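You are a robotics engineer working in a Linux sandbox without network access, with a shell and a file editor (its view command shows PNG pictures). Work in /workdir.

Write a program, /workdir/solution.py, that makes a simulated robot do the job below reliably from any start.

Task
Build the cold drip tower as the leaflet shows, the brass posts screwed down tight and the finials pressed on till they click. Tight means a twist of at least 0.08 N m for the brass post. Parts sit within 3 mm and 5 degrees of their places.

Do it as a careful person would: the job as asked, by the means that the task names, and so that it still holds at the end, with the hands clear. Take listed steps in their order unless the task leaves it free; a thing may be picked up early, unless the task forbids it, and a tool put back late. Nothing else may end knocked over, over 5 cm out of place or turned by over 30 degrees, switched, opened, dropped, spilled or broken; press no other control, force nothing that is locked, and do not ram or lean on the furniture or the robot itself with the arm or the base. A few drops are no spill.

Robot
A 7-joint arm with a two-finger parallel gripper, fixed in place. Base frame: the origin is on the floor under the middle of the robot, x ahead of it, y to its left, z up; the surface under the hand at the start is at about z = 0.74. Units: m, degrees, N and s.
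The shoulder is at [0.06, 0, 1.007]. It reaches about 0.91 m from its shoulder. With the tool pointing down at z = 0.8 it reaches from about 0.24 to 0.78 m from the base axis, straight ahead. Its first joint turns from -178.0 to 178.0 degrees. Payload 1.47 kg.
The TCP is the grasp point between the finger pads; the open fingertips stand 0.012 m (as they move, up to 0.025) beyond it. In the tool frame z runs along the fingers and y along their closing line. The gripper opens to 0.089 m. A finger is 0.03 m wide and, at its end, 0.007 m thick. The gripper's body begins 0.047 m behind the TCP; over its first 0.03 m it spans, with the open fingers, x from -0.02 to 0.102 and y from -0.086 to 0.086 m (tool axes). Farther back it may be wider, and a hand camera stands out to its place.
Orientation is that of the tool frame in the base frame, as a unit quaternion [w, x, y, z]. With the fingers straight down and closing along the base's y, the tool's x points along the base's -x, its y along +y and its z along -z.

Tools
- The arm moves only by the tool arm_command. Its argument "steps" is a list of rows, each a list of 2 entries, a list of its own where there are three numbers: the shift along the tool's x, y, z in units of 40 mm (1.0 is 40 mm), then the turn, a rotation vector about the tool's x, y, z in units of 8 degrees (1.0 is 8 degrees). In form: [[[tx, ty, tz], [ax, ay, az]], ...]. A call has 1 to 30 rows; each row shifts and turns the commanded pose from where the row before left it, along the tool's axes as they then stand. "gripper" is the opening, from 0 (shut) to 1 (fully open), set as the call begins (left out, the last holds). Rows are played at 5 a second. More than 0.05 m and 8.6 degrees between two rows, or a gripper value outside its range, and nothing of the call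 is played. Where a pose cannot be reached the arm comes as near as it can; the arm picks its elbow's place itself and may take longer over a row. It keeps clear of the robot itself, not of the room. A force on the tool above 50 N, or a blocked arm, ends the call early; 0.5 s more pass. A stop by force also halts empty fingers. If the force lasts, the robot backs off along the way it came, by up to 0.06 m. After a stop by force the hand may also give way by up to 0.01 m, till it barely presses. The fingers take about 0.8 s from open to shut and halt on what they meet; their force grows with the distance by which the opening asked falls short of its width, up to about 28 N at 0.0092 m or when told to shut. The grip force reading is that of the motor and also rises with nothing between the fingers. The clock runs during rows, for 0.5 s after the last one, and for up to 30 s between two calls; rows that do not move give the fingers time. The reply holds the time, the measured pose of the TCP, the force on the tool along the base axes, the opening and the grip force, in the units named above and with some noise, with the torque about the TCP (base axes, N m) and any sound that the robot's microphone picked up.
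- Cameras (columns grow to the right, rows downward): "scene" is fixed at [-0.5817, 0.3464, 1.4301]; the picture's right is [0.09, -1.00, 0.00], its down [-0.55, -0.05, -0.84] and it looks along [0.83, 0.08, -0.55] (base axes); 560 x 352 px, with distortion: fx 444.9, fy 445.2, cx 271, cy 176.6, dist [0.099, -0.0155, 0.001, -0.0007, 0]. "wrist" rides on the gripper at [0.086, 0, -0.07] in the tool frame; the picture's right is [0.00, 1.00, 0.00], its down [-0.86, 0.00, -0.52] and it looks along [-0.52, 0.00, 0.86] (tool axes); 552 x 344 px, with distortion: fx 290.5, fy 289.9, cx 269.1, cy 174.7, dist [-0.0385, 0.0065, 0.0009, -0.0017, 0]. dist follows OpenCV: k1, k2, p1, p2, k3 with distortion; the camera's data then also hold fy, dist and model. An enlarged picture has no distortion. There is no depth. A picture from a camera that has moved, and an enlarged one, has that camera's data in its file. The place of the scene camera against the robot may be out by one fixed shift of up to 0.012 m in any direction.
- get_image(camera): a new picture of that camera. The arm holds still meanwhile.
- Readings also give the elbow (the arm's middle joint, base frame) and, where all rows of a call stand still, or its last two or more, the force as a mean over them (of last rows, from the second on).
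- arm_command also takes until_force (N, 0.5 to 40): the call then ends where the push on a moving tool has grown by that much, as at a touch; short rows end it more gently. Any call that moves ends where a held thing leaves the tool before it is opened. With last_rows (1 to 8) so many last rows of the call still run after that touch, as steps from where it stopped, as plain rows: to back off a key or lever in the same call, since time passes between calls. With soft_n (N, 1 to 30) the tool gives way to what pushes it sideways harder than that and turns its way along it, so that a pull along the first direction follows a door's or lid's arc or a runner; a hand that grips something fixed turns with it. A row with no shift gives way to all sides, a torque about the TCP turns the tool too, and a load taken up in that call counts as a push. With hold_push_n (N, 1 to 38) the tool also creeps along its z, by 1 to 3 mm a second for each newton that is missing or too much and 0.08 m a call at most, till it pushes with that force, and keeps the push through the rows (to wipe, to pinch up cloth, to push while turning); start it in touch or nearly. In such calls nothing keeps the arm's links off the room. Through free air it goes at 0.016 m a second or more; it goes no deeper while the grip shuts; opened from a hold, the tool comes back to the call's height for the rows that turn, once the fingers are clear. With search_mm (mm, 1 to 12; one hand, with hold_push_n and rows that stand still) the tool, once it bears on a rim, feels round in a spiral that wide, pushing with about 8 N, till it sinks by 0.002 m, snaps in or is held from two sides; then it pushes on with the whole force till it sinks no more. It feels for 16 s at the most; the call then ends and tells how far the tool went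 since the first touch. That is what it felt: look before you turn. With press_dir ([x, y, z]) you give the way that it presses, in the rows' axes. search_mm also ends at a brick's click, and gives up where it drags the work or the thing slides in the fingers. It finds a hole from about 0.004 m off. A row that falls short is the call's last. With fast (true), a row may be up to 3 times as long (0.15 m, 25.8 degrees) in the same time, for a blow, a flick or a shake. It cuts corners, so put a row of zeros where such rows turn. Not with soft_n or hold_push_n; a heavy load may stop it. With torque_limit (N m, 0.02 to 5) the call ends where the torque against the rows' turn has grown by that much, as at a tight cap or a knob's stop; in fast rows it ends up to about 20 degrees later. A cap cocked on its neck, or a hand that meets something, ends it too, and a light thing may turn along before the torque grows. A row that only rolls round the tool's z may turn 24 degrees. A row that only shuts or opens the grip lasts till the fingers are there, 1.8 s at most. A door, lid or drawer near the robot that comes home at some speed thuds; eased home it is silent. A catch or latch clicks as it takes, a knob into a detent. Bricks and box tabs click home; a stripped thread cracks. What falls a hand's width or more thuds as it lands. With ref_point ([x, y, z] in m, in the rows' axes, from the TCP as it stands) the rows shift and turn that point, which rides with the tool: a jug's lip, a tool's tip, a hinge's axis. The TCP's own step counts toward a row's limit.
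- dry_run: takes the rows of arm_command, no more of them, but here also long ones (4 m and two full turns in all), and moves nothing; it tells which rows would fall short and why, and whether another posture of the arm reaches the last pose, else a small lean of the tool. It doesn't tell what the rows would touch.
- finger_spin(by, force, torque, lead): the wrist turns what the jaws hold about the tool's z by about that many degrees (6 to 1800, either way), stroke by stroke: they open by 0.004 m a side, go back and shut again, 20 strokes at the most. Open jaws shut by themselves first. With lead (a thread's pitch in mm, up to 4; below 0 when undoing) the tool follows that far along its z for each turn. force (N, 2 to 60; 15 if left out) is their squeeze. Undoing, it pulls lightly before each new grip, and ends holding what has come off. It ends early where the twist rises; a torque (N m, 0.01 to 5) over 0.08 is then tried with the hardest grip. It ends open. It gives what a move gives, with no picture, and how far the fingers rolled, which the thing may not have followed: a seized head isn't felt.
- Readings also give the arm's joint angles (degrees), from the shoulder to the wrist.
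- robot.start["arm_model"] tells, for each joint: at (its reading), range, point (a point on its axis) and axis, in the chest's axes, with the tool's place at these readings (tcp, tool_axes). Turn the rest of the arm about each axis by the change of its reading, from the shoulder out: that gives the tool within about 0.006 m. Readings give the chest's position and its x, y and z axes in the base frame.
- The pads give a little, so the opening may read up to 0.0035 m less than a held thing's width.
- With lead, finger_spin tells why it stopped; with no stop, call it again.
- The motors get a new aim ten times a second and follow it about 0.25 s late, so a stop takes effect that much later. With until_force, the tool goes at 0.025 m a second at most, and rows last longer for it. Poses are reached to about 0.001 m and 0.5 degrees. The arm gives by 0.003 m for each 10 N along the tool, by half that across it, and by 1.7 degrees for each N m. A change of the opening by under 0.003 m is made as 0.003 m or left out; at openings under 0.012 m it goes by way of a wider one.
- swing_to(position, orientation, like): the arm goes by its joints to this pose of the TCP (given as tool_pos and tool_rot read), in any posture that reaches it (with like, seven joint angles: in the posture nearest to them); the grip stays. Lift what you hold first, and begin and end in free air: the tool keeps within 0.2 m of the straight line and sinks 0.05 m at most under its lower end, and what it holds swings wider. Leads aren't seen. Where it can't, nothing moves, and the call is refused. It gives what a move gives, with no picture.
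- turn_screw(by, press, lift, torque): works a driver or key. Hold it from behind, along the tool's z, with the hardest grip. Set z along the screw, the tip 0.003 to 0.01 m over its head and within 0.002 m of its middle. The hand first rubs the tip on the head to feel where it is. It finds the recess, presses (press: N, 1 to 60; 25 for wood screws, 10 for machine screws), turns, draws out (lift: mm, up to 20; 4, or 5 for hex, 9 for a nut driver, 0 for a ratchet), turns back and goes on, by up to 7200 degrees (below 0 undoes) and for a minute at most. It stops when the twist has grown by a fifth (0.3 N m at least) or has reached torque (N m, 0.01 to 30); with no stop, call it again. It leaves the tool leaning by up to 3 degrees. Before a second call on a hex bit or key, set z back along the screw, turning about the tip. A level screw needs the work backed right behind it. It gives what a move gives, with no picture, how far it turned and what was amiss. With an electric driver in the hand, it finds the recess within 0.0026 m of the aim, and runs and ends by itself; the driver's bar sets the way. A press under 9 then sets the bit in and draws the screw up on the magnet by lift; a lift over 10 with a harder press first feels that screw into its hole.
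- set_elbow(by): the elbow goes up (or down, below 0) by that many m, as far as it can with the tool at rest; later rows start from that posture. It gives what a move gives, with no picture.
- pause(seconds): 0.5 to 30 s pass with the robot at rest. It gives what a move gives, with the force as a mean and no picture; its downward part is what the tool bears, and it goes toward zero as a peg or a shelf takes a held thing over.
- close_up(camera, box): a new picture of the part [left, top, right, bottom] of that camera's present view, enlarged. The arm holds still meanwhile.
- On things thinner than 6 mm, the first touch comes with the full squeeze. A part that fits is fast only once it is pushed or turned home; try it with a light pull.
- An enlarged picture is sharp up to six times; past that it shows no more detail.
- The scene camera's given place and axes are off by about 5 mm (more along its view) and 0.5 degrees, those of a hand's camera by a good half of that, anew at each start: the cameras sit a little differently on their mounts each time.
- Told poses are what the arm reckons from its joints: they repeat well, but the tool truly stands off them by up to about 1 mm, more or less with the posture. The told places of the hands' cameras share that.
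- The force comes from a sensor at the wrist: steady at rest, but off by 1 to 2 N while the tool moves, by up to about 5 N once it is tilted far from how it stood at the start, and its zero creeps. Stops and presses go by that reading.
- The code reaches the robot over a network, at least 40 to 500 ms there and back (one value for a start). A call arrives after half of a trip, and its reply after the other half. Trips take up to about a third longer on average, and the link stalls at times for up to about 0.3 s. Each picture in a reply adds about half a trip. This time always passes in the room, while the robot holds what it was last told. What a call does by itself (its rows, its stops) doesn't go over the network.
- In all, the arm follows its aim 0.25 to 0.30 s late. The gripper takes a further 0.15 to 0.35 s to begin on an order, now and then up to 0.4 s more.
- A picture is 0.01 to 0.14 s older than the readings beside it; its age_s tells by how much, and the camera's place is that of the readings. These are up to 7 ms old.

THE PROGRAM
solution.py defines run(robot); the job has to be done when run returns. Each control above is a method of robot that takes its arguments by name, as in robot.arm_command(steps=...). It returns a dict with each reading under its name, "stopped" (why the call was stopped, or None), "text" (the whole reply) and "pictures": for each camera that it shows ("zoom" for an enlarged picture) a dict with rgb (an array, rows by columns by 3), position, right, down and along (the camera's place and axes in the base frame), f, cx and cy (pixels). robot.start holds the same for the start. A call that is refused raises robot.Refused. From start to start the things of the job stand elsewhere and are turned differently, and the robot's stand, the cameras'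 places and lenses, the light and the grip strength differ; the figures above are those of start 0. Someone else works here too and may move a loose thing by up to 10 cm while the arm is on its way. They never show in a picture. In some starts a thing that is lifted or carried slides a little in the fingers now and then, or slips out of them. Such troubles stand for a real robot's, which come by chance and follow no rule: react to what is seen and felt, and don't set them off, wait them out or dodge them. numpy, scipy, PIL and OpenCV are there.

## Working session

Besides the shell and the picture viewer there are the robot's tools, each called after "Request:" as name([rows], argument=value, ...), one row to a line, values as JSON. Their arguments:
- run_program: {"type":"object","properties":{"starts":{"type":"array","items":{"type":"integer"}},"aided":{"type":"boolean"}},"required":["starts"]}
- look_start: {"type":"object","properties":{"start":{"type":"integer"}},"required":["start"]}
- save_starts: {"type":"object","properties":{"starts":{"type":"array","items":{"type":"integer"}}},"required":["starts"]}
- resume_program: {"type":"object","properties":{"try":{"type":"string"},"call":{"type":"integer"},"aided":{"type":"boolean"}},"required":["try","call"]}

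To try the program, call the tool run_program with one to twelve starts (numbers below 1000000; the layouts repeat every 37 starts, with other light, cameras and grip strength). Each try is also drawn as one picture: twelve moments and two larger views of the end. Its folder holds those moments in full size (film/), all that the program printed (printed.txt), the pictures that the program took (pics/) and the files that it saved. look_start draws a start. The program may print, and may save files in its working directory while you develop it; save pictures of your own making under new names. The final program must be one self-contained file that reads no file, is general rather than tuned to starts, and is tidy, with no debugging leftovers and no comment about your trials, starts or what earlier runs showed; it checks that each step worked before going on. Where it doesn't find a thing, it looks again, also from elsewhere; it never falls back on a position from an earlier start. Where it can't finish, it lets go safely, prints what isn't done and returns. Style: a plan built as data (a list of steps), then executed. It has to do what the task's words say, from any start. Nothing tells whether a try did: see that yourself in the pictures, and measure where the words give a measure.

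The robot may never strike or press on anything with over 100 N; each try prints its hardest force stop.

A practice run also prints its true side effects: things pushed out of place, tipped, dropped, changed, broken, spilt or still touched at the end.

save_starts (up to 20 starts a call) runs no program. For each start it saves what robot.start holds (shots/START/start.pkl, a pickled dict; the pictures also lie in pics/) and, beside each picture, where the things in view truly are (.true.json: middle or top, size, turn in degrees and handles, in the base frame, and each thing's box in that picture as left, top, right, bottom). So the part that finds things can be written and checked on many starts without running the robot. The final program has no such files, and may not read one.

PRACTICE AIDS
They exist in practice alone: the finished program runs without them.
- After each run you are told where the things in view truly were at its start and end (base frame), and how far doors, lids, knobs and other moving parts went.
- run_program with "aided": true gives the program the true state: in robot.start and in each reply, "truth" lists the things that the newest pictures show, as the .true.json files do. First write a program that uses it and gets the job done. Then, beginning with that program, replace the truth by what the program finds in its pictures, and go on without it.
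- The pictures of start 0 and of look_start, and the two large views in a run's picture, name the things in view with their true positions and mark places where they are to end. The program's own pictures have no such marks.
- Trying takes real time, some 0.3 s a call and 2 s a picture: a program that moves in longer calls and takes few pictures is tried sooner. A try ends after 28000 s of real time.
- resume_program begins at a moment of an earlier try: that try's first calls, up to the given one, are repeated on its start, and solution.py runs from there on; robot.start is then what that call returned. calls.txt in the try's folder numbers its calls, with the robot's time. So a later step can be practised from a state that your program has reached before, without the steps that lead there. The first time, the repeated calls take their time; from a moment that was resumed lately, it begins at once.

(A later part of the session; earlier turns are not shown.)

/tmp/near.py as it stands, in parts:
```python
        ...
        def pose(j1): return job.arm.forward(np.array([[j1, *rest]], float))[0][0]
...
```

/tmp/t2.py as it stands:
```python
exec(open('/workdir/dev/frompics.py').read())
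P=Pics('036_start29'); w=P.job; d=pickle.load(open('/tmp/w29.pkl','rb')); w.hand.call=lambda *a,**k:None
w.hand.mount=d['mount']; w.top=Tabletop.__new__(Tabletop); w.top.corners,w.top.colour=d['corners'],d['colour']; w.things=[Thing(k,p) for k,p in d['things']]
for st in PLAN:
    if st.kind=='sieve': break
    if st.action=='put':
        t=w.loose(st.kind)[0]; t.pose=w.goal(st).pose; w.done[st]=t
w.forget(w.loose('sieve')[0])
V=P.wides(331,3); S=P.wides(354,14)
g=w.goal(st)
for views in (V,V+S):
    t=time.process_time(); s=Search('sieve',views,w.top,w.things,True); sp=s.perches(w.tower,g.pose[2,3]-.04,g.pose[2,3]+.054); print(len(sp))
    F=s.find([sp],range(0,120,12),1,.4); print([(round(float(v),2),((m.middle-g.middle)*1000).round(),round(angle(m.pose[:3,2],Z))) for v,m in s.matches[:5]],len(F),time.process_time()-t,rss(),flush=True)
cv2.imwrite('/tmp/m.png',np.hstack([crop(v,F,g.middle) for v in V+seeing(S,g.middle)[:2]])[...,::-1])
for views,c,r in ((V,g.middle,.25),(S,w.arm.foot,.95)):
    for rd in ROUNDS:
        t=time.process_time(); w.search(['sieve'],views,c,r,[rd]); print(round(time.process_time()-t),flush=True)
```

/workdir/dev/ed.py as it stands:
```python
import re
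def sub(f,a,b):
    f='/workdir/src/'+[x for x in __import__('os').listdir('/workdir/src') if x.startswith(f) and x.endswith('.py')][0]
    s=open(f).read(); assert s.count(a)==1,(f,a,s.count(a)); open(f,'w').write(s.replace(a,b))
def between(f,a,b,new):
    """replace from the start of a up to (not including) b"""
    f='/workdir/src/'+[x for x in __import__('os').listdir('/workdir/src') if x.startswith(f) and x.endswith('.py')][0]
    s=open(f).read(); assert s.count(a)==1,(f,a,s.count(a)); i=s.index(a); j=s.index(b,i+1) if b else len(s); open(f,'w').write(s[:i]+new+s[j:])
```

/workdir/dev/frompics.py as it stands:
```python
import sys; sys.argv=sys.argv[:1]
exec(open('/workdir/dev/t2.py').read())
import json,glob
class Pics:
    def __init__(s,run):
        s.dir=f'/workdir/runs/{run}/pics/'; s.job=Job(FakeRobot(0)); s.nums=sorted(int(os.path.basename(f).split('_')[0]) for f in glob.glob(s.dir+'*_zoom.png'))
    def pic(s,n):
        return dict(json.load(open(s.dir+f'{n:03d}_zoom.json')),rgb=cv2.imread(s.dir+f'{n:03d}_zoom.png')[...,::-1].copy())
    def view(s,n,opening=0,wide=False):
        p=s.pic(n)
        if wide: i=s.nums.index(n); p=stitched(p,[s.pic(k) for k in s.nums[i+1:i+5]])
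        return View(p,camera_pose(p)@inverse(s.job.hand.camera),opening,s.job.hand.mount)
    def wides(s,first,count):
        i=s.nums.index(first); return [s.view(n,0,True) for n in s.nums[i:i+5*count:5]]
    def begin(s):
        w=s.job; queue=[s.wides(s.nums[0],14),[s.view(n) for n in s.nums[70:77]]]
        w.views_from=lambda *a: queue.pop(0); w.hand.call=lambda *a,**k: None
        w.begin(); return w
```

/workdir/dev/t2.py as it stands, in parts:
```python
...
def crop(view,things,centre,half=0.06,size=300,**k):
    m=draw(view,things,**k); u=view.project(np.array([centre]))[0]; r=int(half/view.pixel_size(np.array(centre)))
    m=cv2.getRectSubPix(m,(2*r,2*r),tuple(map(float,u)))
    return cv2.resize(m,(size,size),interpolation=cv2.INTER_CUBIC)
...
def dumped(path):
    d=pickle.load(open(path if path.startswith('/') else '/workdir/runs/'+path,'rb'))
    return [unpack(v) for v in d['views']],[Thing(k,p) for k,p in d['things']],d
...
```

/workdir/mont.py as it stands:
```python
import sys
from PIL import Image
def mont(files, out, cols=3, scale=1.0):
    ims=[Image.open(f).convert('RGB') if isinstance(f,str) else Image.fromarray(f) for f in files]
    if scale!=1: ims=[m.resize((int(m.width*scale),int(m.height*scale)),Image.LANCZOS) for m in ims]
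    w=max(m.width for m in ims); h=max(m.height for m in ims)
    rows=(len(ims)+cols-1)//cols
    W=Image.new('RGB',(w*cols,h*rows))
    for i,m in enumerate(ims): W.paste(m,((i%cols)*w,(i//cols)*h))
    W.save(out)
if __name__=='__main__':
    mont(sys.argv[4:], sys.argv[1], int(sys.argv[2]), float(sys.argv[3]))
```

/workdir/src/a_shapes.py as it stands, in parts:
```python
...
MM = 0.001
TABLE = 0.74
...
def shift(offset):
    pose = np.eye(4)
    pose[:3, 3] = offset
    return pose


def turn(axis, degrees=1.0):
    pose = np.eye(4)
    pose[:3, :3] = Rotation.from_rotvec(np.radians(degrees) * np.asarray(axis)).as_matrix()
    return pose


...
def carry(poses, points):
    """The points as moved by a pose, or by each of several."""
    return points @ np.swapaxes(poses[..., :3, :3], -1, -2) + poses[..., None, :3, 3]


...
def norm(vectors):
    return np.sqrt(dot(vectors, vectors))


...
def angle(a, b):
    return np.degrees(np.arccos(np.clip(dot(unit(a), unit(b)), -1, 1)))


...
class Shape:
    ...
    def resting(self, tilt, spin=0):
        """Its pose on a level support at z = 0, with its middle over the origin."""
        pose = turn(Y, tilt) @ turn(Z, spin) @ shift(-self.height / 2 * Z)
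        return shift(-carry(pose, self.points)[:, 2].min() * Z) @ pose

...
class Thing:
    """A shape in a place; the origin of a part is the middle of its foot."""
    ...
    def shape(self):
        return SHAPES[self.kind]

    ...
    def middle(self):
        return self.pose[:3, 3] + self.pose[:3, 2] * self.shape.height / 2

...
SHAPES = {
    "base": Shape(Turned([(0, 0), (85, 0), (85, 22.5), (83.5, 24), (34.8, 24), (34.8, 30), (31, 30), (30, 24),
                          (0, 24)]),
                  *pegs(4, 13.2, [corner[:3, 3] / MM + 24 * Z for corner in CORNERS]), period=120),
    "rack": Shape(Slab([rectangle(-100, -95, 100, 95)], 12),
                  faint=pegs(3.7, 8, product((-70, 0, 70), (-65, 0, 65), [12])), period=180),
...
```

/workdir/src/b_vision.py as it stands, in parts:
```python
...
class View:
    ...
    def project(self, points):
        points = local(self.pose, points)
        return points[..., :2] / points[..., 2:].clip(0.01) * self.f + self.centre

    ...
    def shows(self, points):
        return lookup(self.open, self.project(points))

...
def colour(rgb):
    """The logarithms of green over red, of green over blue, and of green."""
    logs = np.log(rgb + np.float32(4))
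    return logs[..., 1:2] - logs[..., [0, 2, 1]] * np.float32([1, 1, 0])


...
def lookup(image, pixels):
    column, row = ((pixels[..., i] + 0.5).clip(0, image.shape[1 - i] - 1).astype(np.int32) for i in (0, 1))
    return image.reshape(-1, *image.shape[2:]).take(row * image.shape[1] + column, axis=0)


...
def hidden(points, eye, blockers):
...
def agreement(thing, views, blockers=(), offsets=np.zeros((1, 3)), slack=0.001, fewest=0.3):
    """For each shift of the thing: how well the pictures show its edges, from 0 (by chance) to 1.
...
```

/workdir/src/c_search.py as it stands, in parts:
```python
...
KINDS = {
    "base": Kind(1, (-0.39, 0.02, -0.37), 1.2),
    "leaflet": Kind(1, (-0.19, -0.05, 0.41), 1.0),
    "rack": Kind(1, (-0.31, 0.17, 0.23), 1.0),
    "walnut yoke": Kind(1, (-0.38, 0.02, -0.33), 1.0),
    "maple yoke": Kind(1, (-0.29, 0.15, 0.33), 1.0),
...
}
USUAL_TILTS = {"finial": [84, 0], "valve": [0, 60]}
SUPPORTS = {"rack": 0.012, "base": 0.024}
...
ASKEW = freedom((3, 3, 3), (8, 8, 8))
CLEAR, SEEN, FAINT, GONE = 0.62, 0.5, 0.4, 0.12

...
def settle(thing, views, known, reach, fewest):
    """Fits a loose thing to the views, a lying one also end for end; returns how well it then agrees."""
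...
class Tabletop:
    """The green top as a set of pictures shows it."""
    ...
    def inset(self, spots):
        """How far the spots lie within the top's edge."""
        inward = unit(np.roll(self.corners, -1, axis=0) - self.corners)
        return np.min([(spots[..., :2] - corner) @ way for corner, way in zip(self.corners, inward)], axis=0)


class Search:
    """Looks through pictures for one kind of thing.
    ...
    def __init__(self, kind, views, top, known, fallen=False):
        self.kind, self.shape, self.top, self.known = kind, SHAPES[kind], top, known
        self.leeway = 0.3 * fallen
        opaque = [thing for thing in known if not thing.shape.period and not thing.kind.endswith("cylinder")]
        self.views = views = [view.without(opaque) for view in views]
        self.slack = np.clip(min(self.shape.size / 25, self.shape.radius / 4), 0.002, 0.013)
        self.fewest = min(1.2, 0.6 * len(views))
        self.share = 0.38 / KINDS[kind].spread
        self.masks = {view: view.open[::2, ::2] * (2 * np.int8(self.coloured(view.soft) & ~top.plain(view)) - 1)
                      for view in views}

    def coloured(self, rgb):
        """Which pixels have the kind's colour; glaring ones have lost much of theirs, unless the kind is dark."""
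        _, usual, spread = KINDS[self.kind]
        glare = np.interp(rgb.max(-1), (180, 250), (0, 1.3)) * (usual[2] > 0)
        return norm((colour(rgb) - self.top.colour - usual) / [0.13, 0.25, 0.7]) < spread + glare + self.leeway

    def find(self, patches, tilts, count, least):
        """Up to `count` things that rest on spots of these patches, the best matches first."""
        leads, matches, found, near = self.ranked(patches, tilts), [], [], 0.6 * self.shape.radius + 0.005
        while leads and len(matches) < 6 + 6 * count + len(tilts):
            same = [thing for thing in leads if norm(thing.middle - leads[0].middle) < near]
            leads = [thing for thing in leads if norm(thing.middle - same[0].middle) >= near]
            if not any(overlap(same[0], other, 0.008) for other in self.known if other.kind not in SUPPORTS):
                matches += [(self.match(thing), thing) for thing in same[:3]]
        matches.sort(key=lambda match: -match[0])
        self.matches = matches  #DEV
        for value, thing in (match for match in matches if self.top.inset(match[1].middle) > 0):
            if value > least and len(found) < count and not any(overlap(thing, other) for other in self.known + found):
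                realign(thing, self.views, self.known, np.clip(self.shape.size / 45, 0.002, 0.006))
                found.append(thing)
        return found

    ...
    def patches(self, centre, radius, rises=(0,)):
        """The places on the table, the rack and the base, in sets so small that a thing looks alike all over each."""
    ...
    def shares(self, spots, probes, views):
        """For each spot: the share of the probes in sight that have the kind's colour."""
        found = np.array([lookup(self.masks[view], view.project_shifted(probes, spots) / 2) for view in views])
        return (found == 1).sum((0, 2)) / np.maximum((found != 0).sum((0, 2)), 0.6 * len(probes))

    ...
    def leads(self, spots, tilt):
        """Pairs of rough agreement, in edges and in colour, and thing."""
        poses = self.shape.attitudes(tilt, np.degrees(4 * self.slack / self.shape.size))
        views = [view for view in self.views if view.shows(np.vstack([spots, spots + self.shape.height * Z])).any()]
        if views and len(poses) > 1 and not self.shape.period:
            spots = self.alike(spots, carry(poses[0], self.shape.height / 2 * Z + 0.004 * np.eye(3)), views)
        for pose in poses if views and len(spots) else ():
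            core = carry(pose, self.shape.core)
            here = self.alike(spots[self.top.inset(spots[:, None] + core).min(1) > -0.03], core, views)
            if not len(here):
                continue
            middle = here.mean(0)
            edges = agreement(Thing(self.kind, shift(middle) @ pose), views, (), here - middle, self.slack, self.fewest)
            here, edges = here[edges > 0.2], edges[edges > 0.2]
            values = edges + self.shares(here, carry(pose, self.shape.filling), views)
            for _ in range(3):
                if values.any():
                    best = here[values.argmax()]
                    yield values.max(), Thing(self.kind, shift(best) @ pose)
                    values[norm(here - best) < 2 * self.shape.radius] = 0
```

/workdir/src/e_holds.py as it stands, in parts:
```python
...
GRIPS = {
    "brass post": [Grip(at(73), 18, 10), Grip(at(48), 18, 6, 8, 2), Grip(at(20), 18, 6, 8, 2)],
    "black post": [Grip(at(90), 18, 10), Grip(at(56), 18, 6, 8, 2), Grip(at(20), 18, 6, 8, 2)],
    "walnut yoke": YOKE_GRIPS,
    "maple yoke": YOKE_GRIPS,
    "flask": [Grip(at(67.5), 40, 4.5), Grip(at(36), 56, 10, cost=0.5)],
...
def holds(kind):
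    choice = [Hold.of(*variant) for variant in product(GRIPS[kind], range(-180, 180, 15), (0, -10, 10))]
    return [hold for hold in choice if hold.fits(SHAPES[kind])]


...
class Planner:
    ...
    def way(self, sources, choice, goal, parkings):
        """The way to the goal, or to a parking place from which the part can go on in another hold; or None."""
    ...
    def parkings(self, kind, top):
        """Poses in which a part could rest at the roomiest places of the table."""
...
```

```bash
cd /workdir; ls runs/038_start89/*.pkl runs/038_start91/*.pkl runs/038_start94/*.pkl | tr '\n' ' '; for r in 89 91 94; do echo == $r; sed -n '/DROP water/,$p' runs/038_start$r/log.txt | grep "search water\|STEP\|perched\|TROUBLE\|confirm water" | head -44 | cut -c1-170; done
```

```text
runs/038_start89/again1059.pkl runs/038_start89/again1082.pkl runs/038_start89/again1229.pkl runs/038_start89/again1252.pkl runs/038_start89/again1399.pkl runs/038_start89/again426.pkl runs/038_start89/again582.pkl runs/038_start89/again612.pkl runs/038_start89/again700.pkl runs/038_start89/again852.pkl runs/038_start89/again876.pkl runs/038_start89/again905.pkl runs/038_start89/cal.pkl runs/038_start89/perch1105.pkl runs/038_start89/perch1275.pkl runs/038_start89/perch637.pkl runs/038_start89/perch724.pkl runs/038_start89/perch929.pkl runs/038_start89/survey.pkl runs/038_start91/again1018.pkl runs/038_start91/again1042.pkl runs/038_start91/again1190.pkl runs/038_start91/again1213.pkl runs/038_start91/again1359.pkl runs/038_start91/again1382.pkl runs/038_start91/again1531.pkl runs/038_start91/again347.pkl runs/038_start91/again577.pkl runs/038_start91/again608.pkl runs/038_start91/again692.pkl runs/038_start91/again843.pkl runs/038_start91/again871.pkl runs/038_start91/cal.pkl runs/038_start91/perch1065.pkl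 runs/038_start91/perch1237.pkl runs/038_start91/perch1405.pkl runs/038_start91/perch370.pkl runs/038_start91/perch632.pkl runs/038_start91/perch716.pkl runs/038_start91/perch895.pkl runs/038_start91/survey.pkl runs/038_start94/again1025.pkl runs/038_start94/again1173.pkl runs/038_start94/again1199.pkl runs/038_start94/again346.pkl runs/038_start94/again377.pkl runs/038_start94/again404.pkl runs/038_start94/again457.pkl runs/038_start94/again668.pkl runs/038_start94/again717.pkl runs/038_start94/again754.pkl runs/038_start94/again844.pkl runs/038_start94/again996.pkl runs/038_start94/cal.pkl runs/038_start94/final.pkl runs/038_start94/perch1049.pkl runs/038_start94/perch426.pkl runs/038_start94/perch778.pkl runs/038_start94/perch868.pkl runs/038_start94/survey.pkl == 89
TROUBLE the water cylinder slipped out of the fingers
STEP put the water cylinder t 1711.5 real 1973 calls 675
 search water cylinder 0.7 0 1 [0.16, 0.13, 0.12, 0.1, 0.09, 0.09]
 search water cylinder 0.55 0 1 [0.16, 0.13, 0.12, 0.1, 0.09, 0.09]
 search water cylinder 0.55 1 1 [0.29, 0.28, 0.27, 0.25, 0.21, 0.19]
 search water cylinder 0.5 1 1 [0.29, 0.28, 0.27, 0.25, 0.21, 0.19]
 search water cylinder 0.5 2 1 [0.33, 0.3, 0.28, 0.28, 0.27, 0.26]
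 search water cylinder 0.45 0 1 [0.16, 0.13, 0.12, 0.1, 0.09, 0.09]
 perched water cylinder [(0.13, array([-19.,  18.,  -5.]), 119), (0.12, array([-24.,  29.,  -3.]), 36), (0.11, array([-19.,  19.,   4.]), 37), (0.1, array([-2., -2., -3.]
 search water cylinder 0.7 0 1 [0.24, 0.23, 0.14, 0.14, 0.13, 0.12]
 search water cylinder 0.55 0 1 [0.24, 0.23, 0.14, 0.14, 0.13, 0.12]
 search water cylinder 0.55 1 1 [0.25, 0.21, 0.2, 0.19, 0.16, 0.15]
 search water cylinder 0.5 1 1 [0.25, 0.21, 0.2, 0.19, 0.16, 0.15]
 search water cylinder 0.5 2 1 [0.26, 0.25, 0.23, 0.23, 0.22, 0.22]
 search water cylinder 0.45 0 1 [0.24, 0.23, 0.14, 0.14, 0.13, 0.12]
TROUBLE no water cylinder is found
STEP put the water cylinder t 2441.0 real 3254 calls 852
 search water cylinder 0.7 0 1 [0.27, 0.23, 0.14, 0.13, 0.13, 0.12]
 search water cylinder 0.55 0 1 [0.27, 0.23, 0.14, 0.13, 0.13, 0.12]
 search water cylinder 0.55 1 1 [0.52, 0.36, 0.32, 0.31, 0.27, 0.22]
 search water cylinder 0.5 1 0 [0.52, 0.36, 0.32, 0.31, 0.27, 0.22]
   confirm water cylinder 0.12 [-13.74  -1.99  -0.22]
TROUBLE the water cylinder isn't seen where it was
STEP put the water cylinder t 2508.3 real 3333 calls 882
 search water cylinder 0.7 0 1 [0.15]
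 search water cylinder 0.7 1 1 [0.24, 0.22, 0.19, 0.19, 0.19, 0.18]
 perched water cylinder [(0.15, array([-25.,  29.,  -3.]), 38), (0.14, array([-19.,  18.,  -5.]), 118), (0.11, array([-19.,  19.,   3.]), 37), (0.08, array([-13.,  13.,  
 search water cylinder 0.7 0 1 [0.26, 0.24, 0.2, 0.18, 0.13, 0.13]
 search water cylinder 0.55 0 1 [0.26, 0.24, 0.2, 0.18, 0.13, 0.13]
 search water cylinder 0.55 1 1 [0.25, 0.19, 0.16, 0.14, 0.13, 0.12]
 search water cylinder 0.5 1 1 [0.25, 0.19, 0.16, 0.14, 0.13, 0.12]
 search water cylinder 0.5 2 1 [0.44, 0.31, 0.27, 0.25, 0.24, 0.21]
 search water cylinder 0.45 0 1 [0.26, 0.24, 0.2, 0.18, 0.13, 0.13]
TROUBLE no water cylinder is found
STEP put the water cylinder t 3155.9 real 4273 calls 1059
 search water cylinder 0.7 0 1 [0.22, 0.2, 0.16, 0.13, 0.12, 0.11]
 search water cylinder 0.7 1 1 [0.42, 0.34, 0.33, 0.25, 0.25, 0.24]
 perched water cylinder [(0.11, array([-2., -2., -3.]), 167), (0.1, array([-19.,  19.,   4.]), 37), (0.09, array([-14.,  13.,  -1.]), 144)]
 search water cylinder 0.7 0 1 [0.28, 0.22, 0.2, 0.15, 0.11, 0.1]
 search water cylinder 0.55 0 1 [0.28, 0.22, 0.2, 0.15, 0.11, 0.1]
 search water cylinder 0.55 1 1 [0.2, 0.18, 0.18, 0.17, 0.16, 0.16]
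 search water cylinder 0.5 1 1 [0.2, 0.18, 0.18, 0.17, 0.16, 0.16]
 search water cylinder 0.5 2 1 [0.42, 0.39, 0.35, 0.28, 0.27, 0.25]
 search water cylinder 0.45 0 1 [0.28, 0.22, 0.2, 0.15, 0.11, 0.1]
== 91
TROUBLE the water cylinder slipped out of the fingers
STEP put the water cylinder t 1995.1 real 2142 calls 667
 search water cylinder 0.7 0 1 [0.25, 0.12, 0.1, 0.1, 0.09, 0.08]
 search water cylinder 0.55 0 1 [0.25, 0.12, 0.1, 0.1, 0.09, 0.08]
 search water cylinder 0.55 1 1 [0.43, 0.36, 0.35, 0.34, 0.34, 0.3]
 search water cylinder 0.5 1 1 [0.43, 0.36, 0.35, 0.34, 0.34, 0.3]
 search water cylinder 0.5 2 1 [0.35, 0.32, 0.32, 0.3, 0.3, 0.29]
 search water cylinder 0.45 0 1 [0.25, 0.12, 0.1, 0.1, 0.09, 0.08]
 perched water cylinder []
 search water cylinder 0.7 0 1 [0.15, 0.11, 0.1, 0.09, 0.07, 0.05]
 search water cylinder 0.55 0 1 [0.15, 0.11, 0.1, 0.09, 0.07, 0.05]
 search water cylinder 0.55 1 1 [0.23, 0.22, 0.21, 0.2, 0.2, 0.2]
 search water cylinder 0.5 1 1 [0.23, 0.22, 0.21, 0.2, 0.2, 0.2]
 search water cylinder 0.5 2 1 [0.26, 0.25, 0.21, 0.21, 0.21, 0.2]
 search water cylinder 0.45 0 1 [0.15, 0.11, 0.1, 0.09, 0.07, 0.05]
TROUBLE no water cylinder is found
STEP put the water cylinder t 2813.8 real 3453 calls 843
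 search water cylinder 0.7 0 1 [0.27, 0.18, 0.17, 0.14, 0.12, 0.1]
 search water cylinder 0.55 0 1 [0.27, 0.18, 0.17, 0.14, 0.12, 0.1]
 search water cylinder 0.55 1 1 [0.48, 0.45, 0.42, 0.41, 0.4, 0.37]
 search water cylinder 0.5 1 1 [0.48, 0.45, 0.42, 0.41, 0.4, 0.37]
 search water cylinder 0.5 2 1 [0.48, 0.46, 0.43, 0.4, 0.37, 0.37]
 search water cylinder 0.45 0 1 [0.27, 0.18, 0.17, 0.14, 0.12, 0.1]
 perched water cylinder []
 search water cylinder 0.7 0 1 [0.24, 0.21, 0.18, 0.15, -0.0]
 search water cylinder 0.55 0 1 [0.24, 0.21, 0.18, 0.15, -0.0]
 search water cylinder 0.55 1 1 [0.33, 0.31, 0.21, 0.19, 0.19, 0.17]
 search water cylinder 0.5 1 1 [0.33, 0.31, 0.21, 0.19, 0.19, 0.17]
 search water cylinder 0.5 2 1 [0.28, 0.27, 0.26, 0.26, 0.25, 0.25]
 search water cylinder 0.45 0 1 [0.24, 0.21, 0.18, 0.15, -0.0]
TROUBLE no water cylinder is found
STEP put the water cylinder t 3610.2 real 4539 calls 1018
 search water cylinder 0.7 0 1 [0.26, 0.21, 0.2, 0.16, 0.11, 0.11]
 search water cylinder 0.7 1 1 [0.46, 0.45, 0.43, 0.43, 0.38, 0.34]
 perched water cylinder []
 search water cylinder 0.7 0 1 [0.21, 0.2, 0.16, 0.13, 0.09, 0.07]
 search water cylinder 0.55 0 1 [0.21, 0.2, 0.16, 0.13, 0.09, 0.07]
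 search water cylinder 0.55 1 1 [0.35, 0.35, 0.24, 0.21, 0.2, 0.18]
 search water cylinder 0.5 1 1 [0.35, 0.35, 0.24, 0.21, 0.2, 0.18]
 search water cylinder 0.5 2 1 [0.3, 0.29, 0.28, 0.26, 0.26, 0.25]
 search water cylinder 0.45 0 1 [0.21, 0.2, 0.16, 0.13, 0.09, 0.07]
TROUBLE no water cylinder is found
STEP put the water cylinder t 4252.1 real 5356 calls 1190
 search water cylinder 0.7 0 1 [0.26, 0.15, 0.13, 0.13, 0.11, 0.11]
== 94
TROUBLE the water cylinder slipped out of the fingers
STEP put the water cylinder t 2139.7 real 2380 calls 817
 search water cylinder 0.7 0 1 [0.32, 0.27, 0.27, 0.27, 0.23, 0.17]
 search water cylinder 0.55 0 1 [0.32, 0.27, 0.27, 0.27, 0.23, 0.17]
 search water cylinder 0.55 1 1 [0.44, 0.33, 0.31, 0.22, 0.22, 0.21]
 search water cylinder 0.5 1 1 [0.44, 0.33, 0.31, 0.22, 0.22, 0.21]
 search water cylinder 0.5 2 1 [0.45, 0.36, 0.32, 0.32, 0.31, 0.3]
 search water cylinder 0.45 0 1 [0.32, 0.27, 0.27, 0.27, 0.23, 0.17]
 perched water cylinder []
 search water cylinder 0.7 0 1 [0.28, 0.2, 0.17, 0.16, 0.15, 0.14]
 search water cylinder 0.55 0 1 [0.28, 0.2, 0.17, 0.16, 0.15, 0.14]
 search water cylinder 0.55 1 1 [0.26, 0.25, 0.24, 0.2, 0.18, 0.17]
 search water cylinder 0.5 1 1 [0.26, 0.25, 0.24, 0.2, 0.18, 0.17]
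 search water cylinder 0.5 2 1 [0.35, 0.3, 0.3, 0.29, 0.28, 0.28]
 search water cylinder 0.45 0 1 [0.28, 0.2, 0.17, 0.16, 0.15, 0.14]
TROUBLE no water cylinder is found
STEP put the water cylinder t 3004.2 real 3787 calls 996
 search water cylinder 0.7 0 1 [0.23, 0.23, 0.2, 0.19, 0.19, 0.18]
 search water cylinder 0.55 0 1 [0.23, 0.23, 0.2, 0.19, 0.19, 0.18]
 search water cylinder 0.55 1 1 [0.39, 0.38, 0.26, 0.24, 0.22, 0.22]
 search water cylinder 0.5 1 1 [0.39, 0.38, 0.26, 0.24, 0.22, 0.22]
 search water cylinder 0.5 2 1 [0.41, 0.38, 0.34, 0.33, 0.33, 0.31]
 search water cylinder 0.45 0 1 [0.23, 0.23, 0.2, 0.19, 0.19, 0.18]
 perched water cylinder [(0.09, array([-24.,  18.,  -0.]), 120)]
 search water cylinder 0.7 0 1 [0.21, 0.18, 0.16, 0.16, 0.15, 0.13]
 search water cylinder 0.55 0 1 [0.21, 0.18, 0.16, 0.16, 0.15, 0.13]
 search water cylinder 0.55 1 1 [0.31, 0.29, 0.28, 0.27, 0.27, 0.25]
 search water cylinder 0.5 1 1 [0.31, 0.29, 0.28, 0.27, 0.27, 0.25]
 search water cylinder 0.5 2 1 [0.33, 0.3, 0.3, 0.29, 0.28, 0.28]
 search water cylinder 0.45 0 1 [0.21, 0.18, 0.16, 0.16, 0.15, 0.13]
TROUBLE no water cylinder is found
STEP put the water cylinder t 3730.3 real 4817 calls 1173
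 search water cylinder 0.7 0 1 [0.25, 0.2, 0.2, 0.19, 0.18, 0.17]
 search water cylinder 0.7 1 0 [0.75, 0.62, 0.37, 0.35, 0.29, 0.28]
   confirm water cylinder 0.71 [-0.89  1.05  1.29]
STEP put the lid t 3829.1 real 4925 calls 1218
```

```bash
cd /workdir && cat > /tmp/p1.py <<'E'
import sys; sys.argv=sys.argv[:1]
exec(open('/workdir/dev/t2.py').read())
ims=[]
for p,c in [('038_start89/again876.pkl',(0.459,0.017)),('038_start89/again1252.pkl',(0.459,0.017)),('038_start91/again692.pkl',(0.298,0.247)),('038_start91/again1382.pkl',(0.298,0.247)),('038_start94/again844.pkl',None),('038_start94/again1199.pkl',None)]:
    V,K,d=dumped(p)
    if c is None: c=[t for t in dumped('038_start94/again1199.pkl')[1] if t.kind=='water cylinder'][0].middle[:2]
    print(p,[{a:b for a,b in k.items() if a not in('box','size','name')} for k in d['truth'] or [] if k['name']=='water cylinder'])
    for v in V: ims.append(crop(v,[],np.r_[c,0.769],0.07,260))
m=np.vstack([np.hstack(ims[i:i+6]) for i in range(0,len(ims)//6*6,6)])
cv2.imwrite('/tmp/m.png',m[...,::-1])
E
python3 /tmp/p1.py
```

```text
038_start89/again876.pkl [{'centre': [0.459, 0.017, 0.769], 'yaw': 140.0, 'tilt': 90, 'foot_top_z': [0.732, 0.807]}]
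038_start89/again1252.pkl [{'centre': [0.459, 0.017, 0.769], 'yaw': 140.0, 'tilt': 90, 'foot_top_z': [0.732, 0.807]}]
038_start91/again692.pkl [{'centre': [0.298, 0.247, 0.769], 'yaw': 85.0, 'tilt': 90, 'foot_top_z': [0.73, 0.808]}]
038_start91/again1382.pkl [{'centre': [0.298, 0.247, 0.769], 'yaw': 85.0, 'tilt': 90, 'foot_top_z': [0.73, 0.808]}]
038_start94/again844.pkl [{'centre': [0.432, 0.163, 0.769], 'yaw': -16.0, 'tilt': 90, 'foot_top_z': [0.73, 0.808]}]
038_start94/again1199.pkl [{'centre': [0.432, 0.163, 0.769], 'yaw': -16.0, 'tilt': 90, 'foot_top_z': [0.73, 0.808]}]
```

View /tmp/m.png

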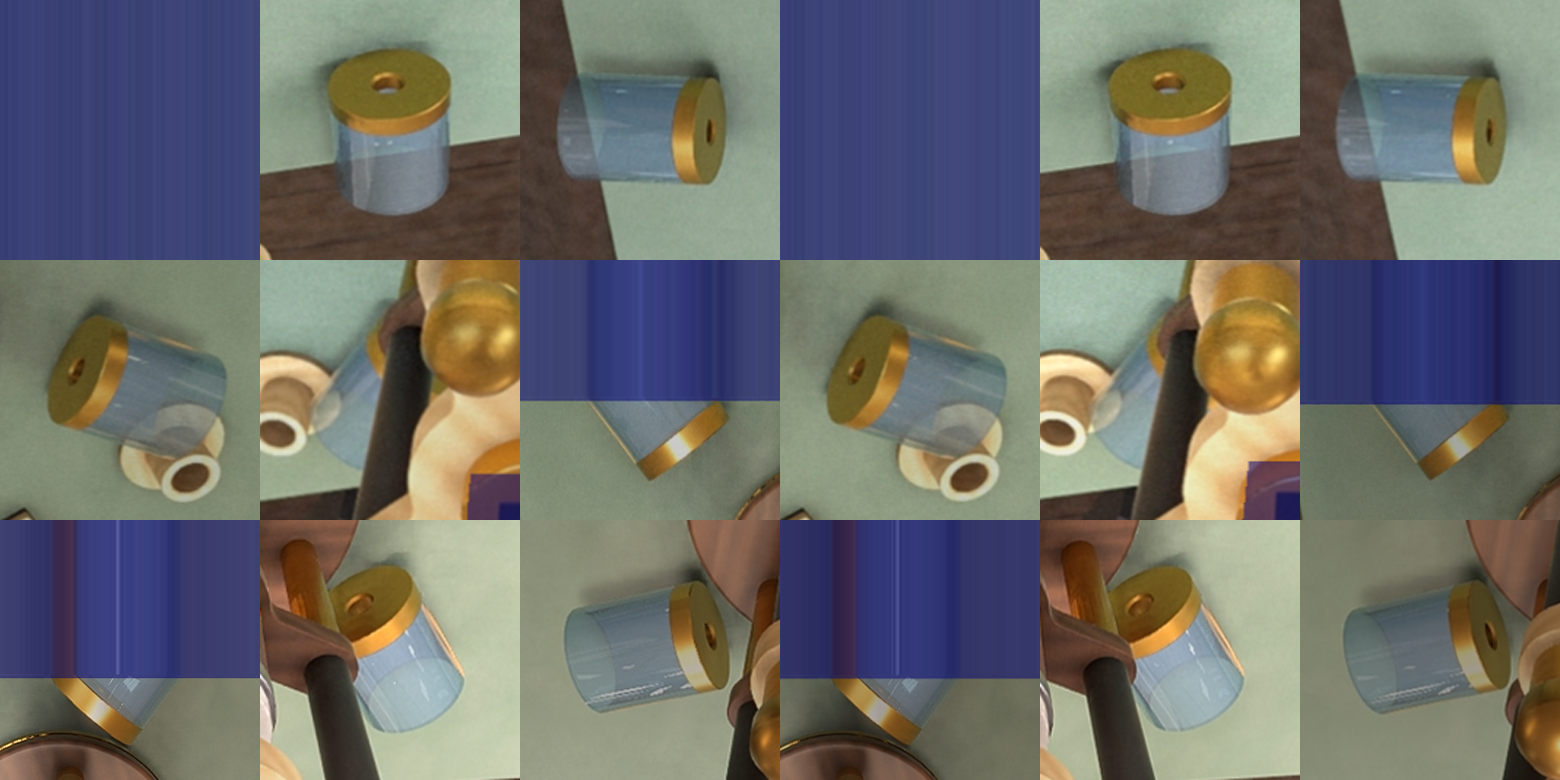

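```bash
cd /workdir && cat > /tmp/p5.py <<'E'
import sys; sys.argv=sys.argv[:1]
exec(open('/workdir/dev/t2.py').read())
np.set_printoptions(precision=2)
def truepose(kind,c,V,K):
    best=[]
    for yaw in range(0,360,10):
        t=Thing(kind,shift(np.r_[c[:2],TABLE])@turn(Z,yaw)@SHAPES[kind].resting(90))
        best.append((agreement(t,V,K,slack=0.003)[0],yaw,t))
    t=max(best,key=lambda b:b[0])[2]
    v=settle(t,V,K,4,1.2)
    return t,v
for p,c in [('038_start89/again876.pkl',(0.459,0.017)),('038_start89/again852.pkl',(0.459,0.017)),('038_start91/again692.pkl',(0.298,0.247)),('038_start91/again843.pkl',(0.298,0.247)),('038_start94/again844.pkl',(0.432,0.163)),('038_start94/again996.pkl',(0.432,0.163))]:
    V,K,d=dumped(p); K=[t for t in K if t.kind!='water cylinder']
    t,v=truepose('water cylinder',np.array(c),V,K)
    top=Tabletop.__new__(Tabletop); top.corners,top.colour=d['corners'],d['colour']
    s=Search('water cylinder',V,top,K,True)
    print(p,round(v,2),'masked',agreement(t,s.views,K,fewest=1.2),'share',s.shares(np.zeros((1,3)),carry(t.pose,t.shape.core),s.views),s.share,'inset',top.inset(t.middle))
    pts=carry(t.pose,np.array([[x,y,z] for x in(-15,0,15) for y in (-15,0,15) for z in (35,45,55)])*MM)
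    for w in s.views:
        ok=w.shows(pts)&~hidden(pts,w.eye,K)
        if ok.sum()>10:
            c_=colour(lookup(w.soft,w.project(pts[ok])/2))-top.colour
            print('    ',np.median(c_,0),c_.std(0))
E
python3 /tmp/p5.py
```

```text
038_start89/again876.pkl 0.75 masked [0.75] share [0.47] 0.2375 inset 0.04480898649195755
     [-0.04 -0.17 -0.24] [0.16 0.37 0.09]
     [ 0.08 -0.22 -0.32] [0.02 0.03 0.11]
038_start89/again852.pkl 0.74 masked [0.74] share [0.53] 0.2375 inset 0.04531289804863916
     [ 0.11 -0.23 -0.11] [0.03 0.02 0.11]
     [ 0.08 -0.23 -0.12] [0.03 0.02 0.1 ]
     [ 0.07 -0.24 -0.08] [0.02 0.02 0.09]
     [ 0.08 -0.25 -0.1 ] [0.04 0.03 0.12]
     [ 0.06 -0.23 -0.1 ] [0.02 0.02 0.09]
     [ 0.03 -0.19 -0.05] [0.04 0.03 0.08]
038_start91/again692.pkl 0.67 masked [0.73] share [0.68] 0.2375 inset 0.09397554890374374
     [ 0.04 -0.21 -0.44] [0.05 0.05 0.06]
     [ 0.03 -0.18 -0.23] [0.06 0.07 0.1 ]
038_start91/again843.pkl 0.69 masked [0.72] share [0.47] 0.2375 inset 0.09450272961796108
     [ 0.07 -0.26 -0.2 ] [0.03 0.03 0.11]
     [ 0.08 -0.28 -0.11] [0.01 0.01 0.03]
     [ 0.09 -0.32 -0.13] [0.03 0.03 0.05]
     [ 0.03 -0.21 -0.15] [0.03 0.04 0.1 ]
     [ 0.07 -0.23 -0.19] [0.03 0.03 0.13]
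038_start94/again844.pkl 0.82 masked [0.82] share [0.5] 0.2375 inset 0.1320114503944848
     [ 0.06 -0.23  0.04] [0.12 0.24 0.05]
     [ 0.06 -0.21 -0.32] [0.03 0.02 0.08]
038_start94/again996.pkl 0.75 masked [0.74] share [0.54] 0.2375 inset 0.13198680098210636
     [ 0.09 -0.24 -0.05] [0.02 0.02 0.11]
     [ 0.07 -0.27 -0.1 ] [0.04 0.03 0.15]
     [ 0.08 -0.28  0.  ] [0.04 0.04 0.16]
     [ 0.05 -0.25 -0.12] [0.03 0.02 0.08]
     [ 0.02 -0.18 -0.16] [0.04 0.03 0.07]
     [ 0.01 -0.19 -0.07] [0.08 0.27 0.2 ]
```

```bash
cd /workdir && cat >> /tmp/p5.py <<'E'
    spots=np.vstack(list(s.patches(t.middle,0.02)))
    L=sorted([l for tilt in t.shape.stable_tilts for l in s.leads(spots,tilt)],key=lambda l:-l[0])
    print('  tilts',t.shape.stable_tilts,len(spots),[(round(float(v),2),round(norm(l.middle-t.middle)*1000),round(angle(l.pose[:3,2],t.pose[:3,2]))) for v,l in L[:8]])
    print('  true rough',agreement(t,s.views,(),slack=s.slack,fewest=s.fewest),s.shares(np.zeros((1,3)),carry(t.pose,t.shape.filling),s.views))
E
python3 /tmp/p5.py | grep -v '^     '
```

```text
038_start89/again876.pkl 0.75 masked [0.75] share [0.47] 0.2375 inset 0.04480898649195755
  tilts [0, np.float32(180.0), np.float32(90.0)] 45 [(1.13, 11, 172), (1.13, 8, 179), (1.12, 5, 1), (1.1, 12, 170), (1.09, 5, 10), (1.05, 5, 8), (1.02, 5, 163), (0.99, 12, 161)]
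  true rough [0.62] [0.46]
038_start89/again852.pkl 0.74 masked [0.74] share [0.53] 0.2375 inset 0.04531289804863916
  tilts [0, np.float32(180.0), np.float32(90.0)] 45 [(1.14, 0, 0), (1.08, 0, 9), (1.07, 0, 9), (1.06, 12, 180), (1.04, 17, 171), (1.0, 12, 171), (0.98, 16, 90), (0.98, 16, 99)]
  true rough [0.62] [0.49]
038_start91/again692.pkl 0.67 masked [0.73] share [0.68] 0.2375 inset 0.09397554890374374
  tilts [0, np.float32(180.0), np.float32(90.0)] 45 [(1.3, 15, 171), (1.29, 12, 179), (1.2, 19, 162), (1.2, 12, 171), (1.17, 19, 72), (1.13, 7, 1), (1.12, 19, 162), (1.12, 19, 81)]
  true rough [0.57] [0.48]
038_start91/again843.pkl 0.69 masked [0.72] share [0.47] 0.2375 inset 0.09450272961796108
  tilts [0, np.float32(180.0), np.float32(90.0)] 45 [(0.96, 11, 8), (0.94, 19, 170), (0.91, 19, 80), (0.91, 12, 179), (0.91, 19, 161), (0.91, 11, 1), (0.9, 17, 163), (0.9, 17, 82)]
  true rough [0.6] [0.42]
038_start94/again844.pkl 0.82 masked [0.82] share [0.5] 0.2375 inset 0.1320114503944848
  tilts [0, np.float32(180.0), np.float32(90.0)] 45 [(1.16, 5, 3), (1.11, 0, 6), (1.1, 5, 177), (1.07, 0, 12), (1.06, 12, 174), (1.05, 15, 75), (1.04, 17, 105), (1.04, 17, 96)]
  true rough [0.67] [0.43]
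038_start94/again996.pkl 0.75 masked [0.74] share [0.54] 0.2375 inset 0.13198680098210636
  tilts [0, np.float32(180.0), np.float32(90.0)] 45 [(1.15, 5, 3), (1.13, 0, 6), (1.1, 16, 174), (1.08, 16, 177), (1.05, 5, 15), (1.04, 0, 12), (0.99, 11, 165), (0.98, 17, 168)]
  true rough [0.57] [0.58]
```

```bash
cd /workdir && cat dev/fall_test.py; grep -h LOST runs/0[23]*/log.txt | grep -v "from tower 0.0[01]" | awk '{k=$2; if ($3 !~ /^\[/) k=k"_"$3; print k}' | sort | uniq -c; grep -h LOST runs/03[0-8]*/log.txt | grep -v "from tower 0.0[01]" | sed 's/  */ /g' | sort | cut -c1-120; ls -d runs/03[0-8]* | wc -l
```

```text
import sys; A2=sys.argv[1:]; sys.argv=sys.argv[:1]
exec(open('/workdir/dev/t2.py').read())
import glob
RUNS=sorted({int(f.split('start')[1].split('/')[0])%37:f for f in sorted(glob.glob('/workdir/runs/01[3-9]_start*/survey.pkl'))}.values())
@cache
def scene(n): return offline(RUNS[n],0)[0]
def trial(n,kind,rng):
    w=copy(scene(n)); w.things=[copy(t) for t in w.things]; w.done={}; n=RUNS[n].split('/')[3]
    steps=[s for s in PLAN if s.action=='put']; mine=[s for s in steps if s.kind==kind]; step=mine[rng.integers(len(mine))]
    for s in steps:
        if not w.loose(s.kind): return None
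        src=w.loose(s.kind)[0]; w.things.remove(src)
        if s is step: break
        g=w.goal(s); w.things.append(g); w.done[s]=g
    sh=SHAPES[kind]; others=w.loose(kind)
    for _ in range(200):
        tilt=rng.choice(sh.stable_tilts[1:] or [0]); u=rng.random()**2
        p=src.middle*(1-u)+w.base.middle*u+rng.normal(0,0.04,3); p[2]=TABLE
        for t in w.things:
            if t.kind in SUPPORTS and t.distance(p[None]+0.006*Z)[0]<0: p[2]=TABLE+SUPPORTS[t.kind]
        t=Thing(kind,shift(p)@turn(Z,rng.uniform(0,360))@sh.resting(tilt))
        if w.top.inset(p)>0.02 and not any(overlap(t,o,0.0005) for o in w.things): break
    else: return None
    w.things.append(t); g=w.goal(step); out=[]; t0=time.time(); first=t
    for _ in range(3):
        P=Planner(w.arm,w.things)
        try: way=P.way([t],holds(kind),g,P.parkings(kind,w.top))
        except Trouble: out.append('FAIL'); break
        out.append(round(way.cost))
        if way.target is g: break
        w.things.remove(t); t=way.target; w.things.append(t)
    else: out.append('LOOP')
    near=min((o.distance(first.skin).min().round(3),o.kind) for o in w.things if o is not t and o is not first and not(o.kind in SUPPORTS and first.pose[2,3]>0 and first.skin[:,2].min()>TABLE+0.005))
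    return round(tilt),out,round(time.time()-t0),n,first.middle.round(2).tolist(),near
N=int(A2[0])
for kind in A2[1:] or GRIPS:
    rng=np.random.default_rng(1); R=[r for r in (trial(int(rng.integers(len(RUNS))),kind,rng) for _ in range(N)) if r]
    bad=[r for r in R if isinstance(r[1][-1],str)]
    print(kind,np.round(SHAPES[kind].stable_tilts),f'bad {len(bad)}/{len(R)}','hops',Counter((r[0],len(r[1])) for r in R if r not in bad).most_common(),'tmax',max(r[2] for r in R),flush=True)
    for r in bad[:6]: print('    ',r[0],r[1],r[3:5],float(r[5][0]),r[5][1],flush=True)
      9 black_post
     12 finial
      1 lid
      3 maple_yoke
      1 sieve
      3 valve
      1 walnut_yoke
      3 water_cylinder
 LOST black post [0.3 0.43 0.85] foot 0.044 inset 0.22 from tower 0.18 opening 0.0
 LOST black post [0.46 0.19 0.85] foot 0.045 inset 0.215 from tower 0.179 opening 0.0
 LOST finial [ 0.53 -0.02 0.78] foot 0.028 inset 0.285 from tower 0.142 opening 0.0
 LOST finial [0.57 0.22 0.78] foot 0.032 inset 0.333 from tower 0.262 opening 0.0
 LOST finial [0.6 0.09 0.78] foot 0.031 inset 0.354 from tower 0.224 opening 0.0
 LOST lid [0.47 0.18 0.8 ] foot 0.043 inset 0.272 from tower 0.13 opening 0.0
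 LOST maple yoke [ 0.64 -0.23 0.77] foot 0.025 inset 0.267 from tower 0.334 opening 0.0
 LOST maple yoke [0.65 0.17 0.8 ] foot 0.026 inset 0.291 from tower 0.21 opening 0.0
 LOST sieve [ 0.51 -0.25 0.79] foot 0.024 inset 0.317 from tower 0.276 opening 0.0
 LOST valve [ 0.39 -0.13 0.79] foot 0.025 inset 0.196 from tower 0.189 opening 0.0
 LOST valve [0.53 0. 0.78] foot 0.024 inset 0.09 from tower 0.315 opening 0.0
 LOST water cylinder [ 0.5 -0.19 0.83] foot 0.051 inset 0.254 from tower 0.065 opening 0.0514
 LOST water cylinder [ 0.5 -0.19 0.85] foot 0.077 inset 0.254 from tower 0.065 opening 0.0
41
```

```bash
cd /workdir && cat > /tmp/e.py <<'E'
exec(open('/workdir/dev/ed.py').read())
sub('c','''USUAL_TILTS =''','''FALLEN_COLOURS = {"water cylinder": [((0.07, -0.23, -0.2), 0.5), ((-0.35, 0.9, -0.3), 1.3)]}
USUAL_TILTS =''')
sub('c','''        self.leeway = 0.3 * fallen
''','''        self.colours = [KINDS[kind][1:]]
        if fallen:
            self.colours = [(usual, spread + 0.3) for usual, spread in FALLEN_COLOURS.get(kind, self.colours)]
        self.enough = ENOUGH if fallen else 1
''')
sub('c','''        _, usual, spread = KINDS[self.kind]
        glare = np.interp(rgb.max(-1), (180, 250), (0, 1.3)) * (usual[2] > 0)
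        return norm((colour(rgb) - self.top.colour - usual) / [0.13, 0.25, 0.7]) < spread + glare + self.leeway
''','''        colours, glare = colour(rgb) - self.top.colour, np.interp(rgb.max(-1), (180, 250), (0, 1.3))
        return np.any([norm((colours - usual) / [0.13, 0.25, 0.7]) < spread + glare * (usual[2] > 0)
                       for usual, spread in self.colours], axis=0)
''')
sub('c','''carry(pose, self.shape.filling), views)
''','''carry(pose, self.shape.filling), views).clip(0, self.enough)
''')
sub('c','same[:3]]','same[:NSAME]]')
sub('c','CLEAR, SEEN,','ENOUGH, NSAME = 1, 3\nCLEAR, SEEN,')
E
python3 /tmp/e.py; cat > /tmp/p6.py <<'E'
import sys; A=sys.argv[1:]; sys.argv=sys.argv[:1]
exec(open('/workdir/dev/t2.py').read())
ENOUGH,NSAME=float(A[0]),int(A[1])
for p,c in [('038_start89/again876.pkl',(0.459,0.017)),('038_start89/again852.pkl',(0.459,0.017)),('038_start91/again692.pkl',(0.298,0.247)),('038_start91/again843.pkl',(0.298,0.247)),('038_start94/again844.pkl',(0.432,0.163)),('038_start94/again996.pkl',(0.432,0.163))]:
    V,K,d=dumped(p); K=[t for t in K if t.kind!='water cylinder']
    top=Tabletop.__new__(Tabletop); top.corners,top.colour=d['corners'],d['colour']
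    t0=time.time()
    s=Search('water cylinder',V,top,K,True)
    s.find(s.patches(d['centre'],0.25 if len(V)<4 else 0.95),s.shape.stable_tilts,1,0.5)
    print(p,round(time.time()-t0),[(round(float(v),2),round(norm(t.middle[:2]-c)*1000),round(angle(t.pose[:3,2],Z))) for v,t in s.matches[:5]],flush=True)
E
(python3 /tmp/p6.py 1 3 > /tmp/o1.txt &) ; python3 /tmp/p6.py 0.6 6; sleep 3; cat /tmp/o1.txt
```

```text
038_start89/again876.pkl 4 [(0.75, 2, 90), (0.75, 2, 90), (0.74, 2, 90), (0.73, 2, 89), (0.72, 2, 89)]
038_start89/again852.pkl 7 [(0.74, 2, 90), (0.66, 2, 90), (0.56, 12, 90), (0.54, 2, 89), (0.39, 13, 91)]
038_start91/again692.pkl 7 [(0.73, 1, 90), (0.73, 2, 91), (0.73, 2, 91), (0.72, 1, 90), (0.46, 12, 90)]
038_start91/again843.pkl 12 [(0.72, 2, 90), (0.72, 2, 90), (0.69, 3, 90), (0.57, 12, 90), (0.47, 13, 89)]
038_start94/again844.pkl 8 [(0.82, 0, 90), (0.82, 1, 90), (0.82, 0, 90), (0.82, 1, 90), (0.64, 3, 86)]
038_start94/again996.pkl 11 [(0.75, 0, 90), (0.74, 0, 90), (0.57, 11, 90), (0.53, 11, 90), (0.52, 13, 91)]
038_start89/again876.pkl 3 [(0.75, 2, 90), (0.75, 2, 90), (0.73, 2, 89), (0.13, 27, 90), (0.12, 22, 89)]
038_start89/again852.pkl 7 [(0.74, 2, 90), (0.56, 12, 90), (0.44, 10, 90)]
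038_start91/again692.pkl 8 [(0.73, 1, 90), (0.73, 2, 91), (0.46, 12, 90), (0.24, 135, 89), (0.22, 25, 91)]
038_start91/again843.pkl 8 [(0.72, 2, 90), (0.57, 12, 90), (0.38, 10, 89), (0.04, 343, 180)]
038_start94/again844.pkl 4 [(0.64, 2, 86), (0.57, 3, 88), (0.53, 3, 92), (0.27, 17, 92), (0.24, 18, 88)]
038_start94/again996.pkl 5 [(0.57, 10, 90), (0.5, 9, 90), (0.26, 7, 90)]
```

```bash
cd /workdir && cat > /tmp/e.py <<'E'
exec(open('/workdir/dev/ed.py').read())
sub('c','''        self.colours = [KINDS[kind][1:]]
        if fallen:
            self.colours = [(usual, spread + 0.3) for usual, spread in FALLEN_COLOURS.get(kind, self.colours)]
        self.enough = ENOUGH if fallen else 1
''','''        self.colours, self.full_share, self.rivals = [KINDS[kind][1:]], 1, 3
        if fallen:
            self.colours = [(usual, spread + 0.3) for usual, spread in FALLEN_COLOURS.get(kind, self.colours)]
            self.full_share, self.rivals = 0.6, 6
''')
sub('c','.clip(0, self.enough)','.clip(0, self.full_share)')
sub('c','same[:NSAME]]','same[:self.rivals]]')
sub('c','ENOUGH, NSAME = 1, 3\n','')
sub('c','len(matches) < 6 + 6 * count + len(tilts)','len(matches) < 2 * self.rivals * (1 + count) + len(tilts)')
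E
python3 /tmp/e.py; cat > /tmp/p7.py <<'E'
import sys; A=sys.argv[1:]; sys.argv=sys.argv[:1]
exec(open('/workdir/dev/t2.py').read())
for k in GRIPS: print(k,np.round(SHAPES[k].stable_tilts))
E
python3 /tmp/p7.py; python3 dev/fall_test.py 10 lid spreader sieve flask "brew cylinder" 2>&1 | tail -30
```

```text
brass post [ 0. 90.]
black post [ 0. 90.]
walnut yoke [0]
maple yoke [0]
flask [  0. 180.  90.]
brew cylinder [  0.  91. 180.]
sieve [  0. 180.  81.]
spreader [  0. 180.  90.]
finial [  0. 156. 180.  85.]
valve [  0. 180.  60. 144.]
water cylinder [  0. 180.  90.]
lid [  0. 141. 180.]
Traceback (most recent call last):
  File "/workdir/dev/fall_test.py", line 37, in <module>
    rng=np.random.default_rng(1); R=[r for r in (trial(int(rng.integers(len(RUNS))),kind,rng) for _ in range(N)) if r]
                                                ^^^^^^^^^^^^^^^^^^^^^^^^^^^^^^^^^^^^^^^^^^^^^^^^^^^^^^^^^^^^^^^^
  File "/workdir/dev/fall_test.py", line 37, in <genexpr>
    rng=np.random.default_rng(1); R=[r for r in (trial(int(rng.integers(len(RUNS))),kind,rng) for _ in range(N)) if r]
                                                 ~~~~~^^^^^^^^^^^^^^^^^^^^^^^^^^^^^^^^^^^^^^^
  File "/workdir/dev/fall_test.py", line 29, in trial
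    out.append(round(way.cost))
                     ^^^^^^^^
AttributeError: 'NoneType' object has no attribute 'cost'
```

```bash
cd /workdir && python3 - <<'E'
s=open('dev/fall_test.py').read()
s=s.replace("""        try: way=P.way([t],holds(kind),g,P.parkings(kind,w.top))
        except Trouble: out.append('FAIL'); break
""","""        way=P.way([t],holds(kind),g,P.parkings(kind,w.top))
        if not way: out.append('FAIL'); break
""")
open('dev/fall_test.py','w').write(s)
E
(timeout 550 python3 dev/fall_test.py 12 lid spreader sieve > /tmp/o1.txt 2>&1 &); timeout 550 python3 dev/fall_test.py 12 flask "brew cylinder" "water cylinder" 2>&1 | tail -30; sleep 20; cat /tmp/o1.txt
```

```text
flask [  0. 180.  90.] bad 0/12 hops [((90, 1), 6), ((90, 2), 4), ((180, 2), 2)] tmax 19
brew cylinder [  0.  91. 180.] bad 0/12 hops [((91, 1), 5), ((180, 2), 4), ((180, 3), 2), ((91, 2), 1)] tmax 32
water cylinder [  0. 180.  90.] bad 1/12 hops [((90, 1), 7), ((180, 2), 4)] tmax 8
     180 ['FAIL'] ('016_start8', [0.24, 0.06, 0.77]) 0.052000001072883606 base
lid [  0. 141. 180.] bad 12/12 hops [] tmax 28
     141 ['FAIL'] ('016_start2', [0.63, 0.31, 0.76]) 0.018 rack
     180 ['FAIL'] ('017_start15', [0.32, 0.36, 0.75]) 0.012 rack
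     180 ['FAIL'] ('015_start7', [0.26, -0.1, 0.75]) 0.039000000804662704 base
     180 ['FAIL'] ('015_start5', [0.39, 0.19, 0.77]) 0.039000000804662704 cup
     141 ['FAIL'] ('019_start50', [-0.05, 0.5, 0.76]) 0.1 rack
     141 ['FAIL'] ('016_start4', [0.33, 0.23, 0.76]) 0.056 rack
```

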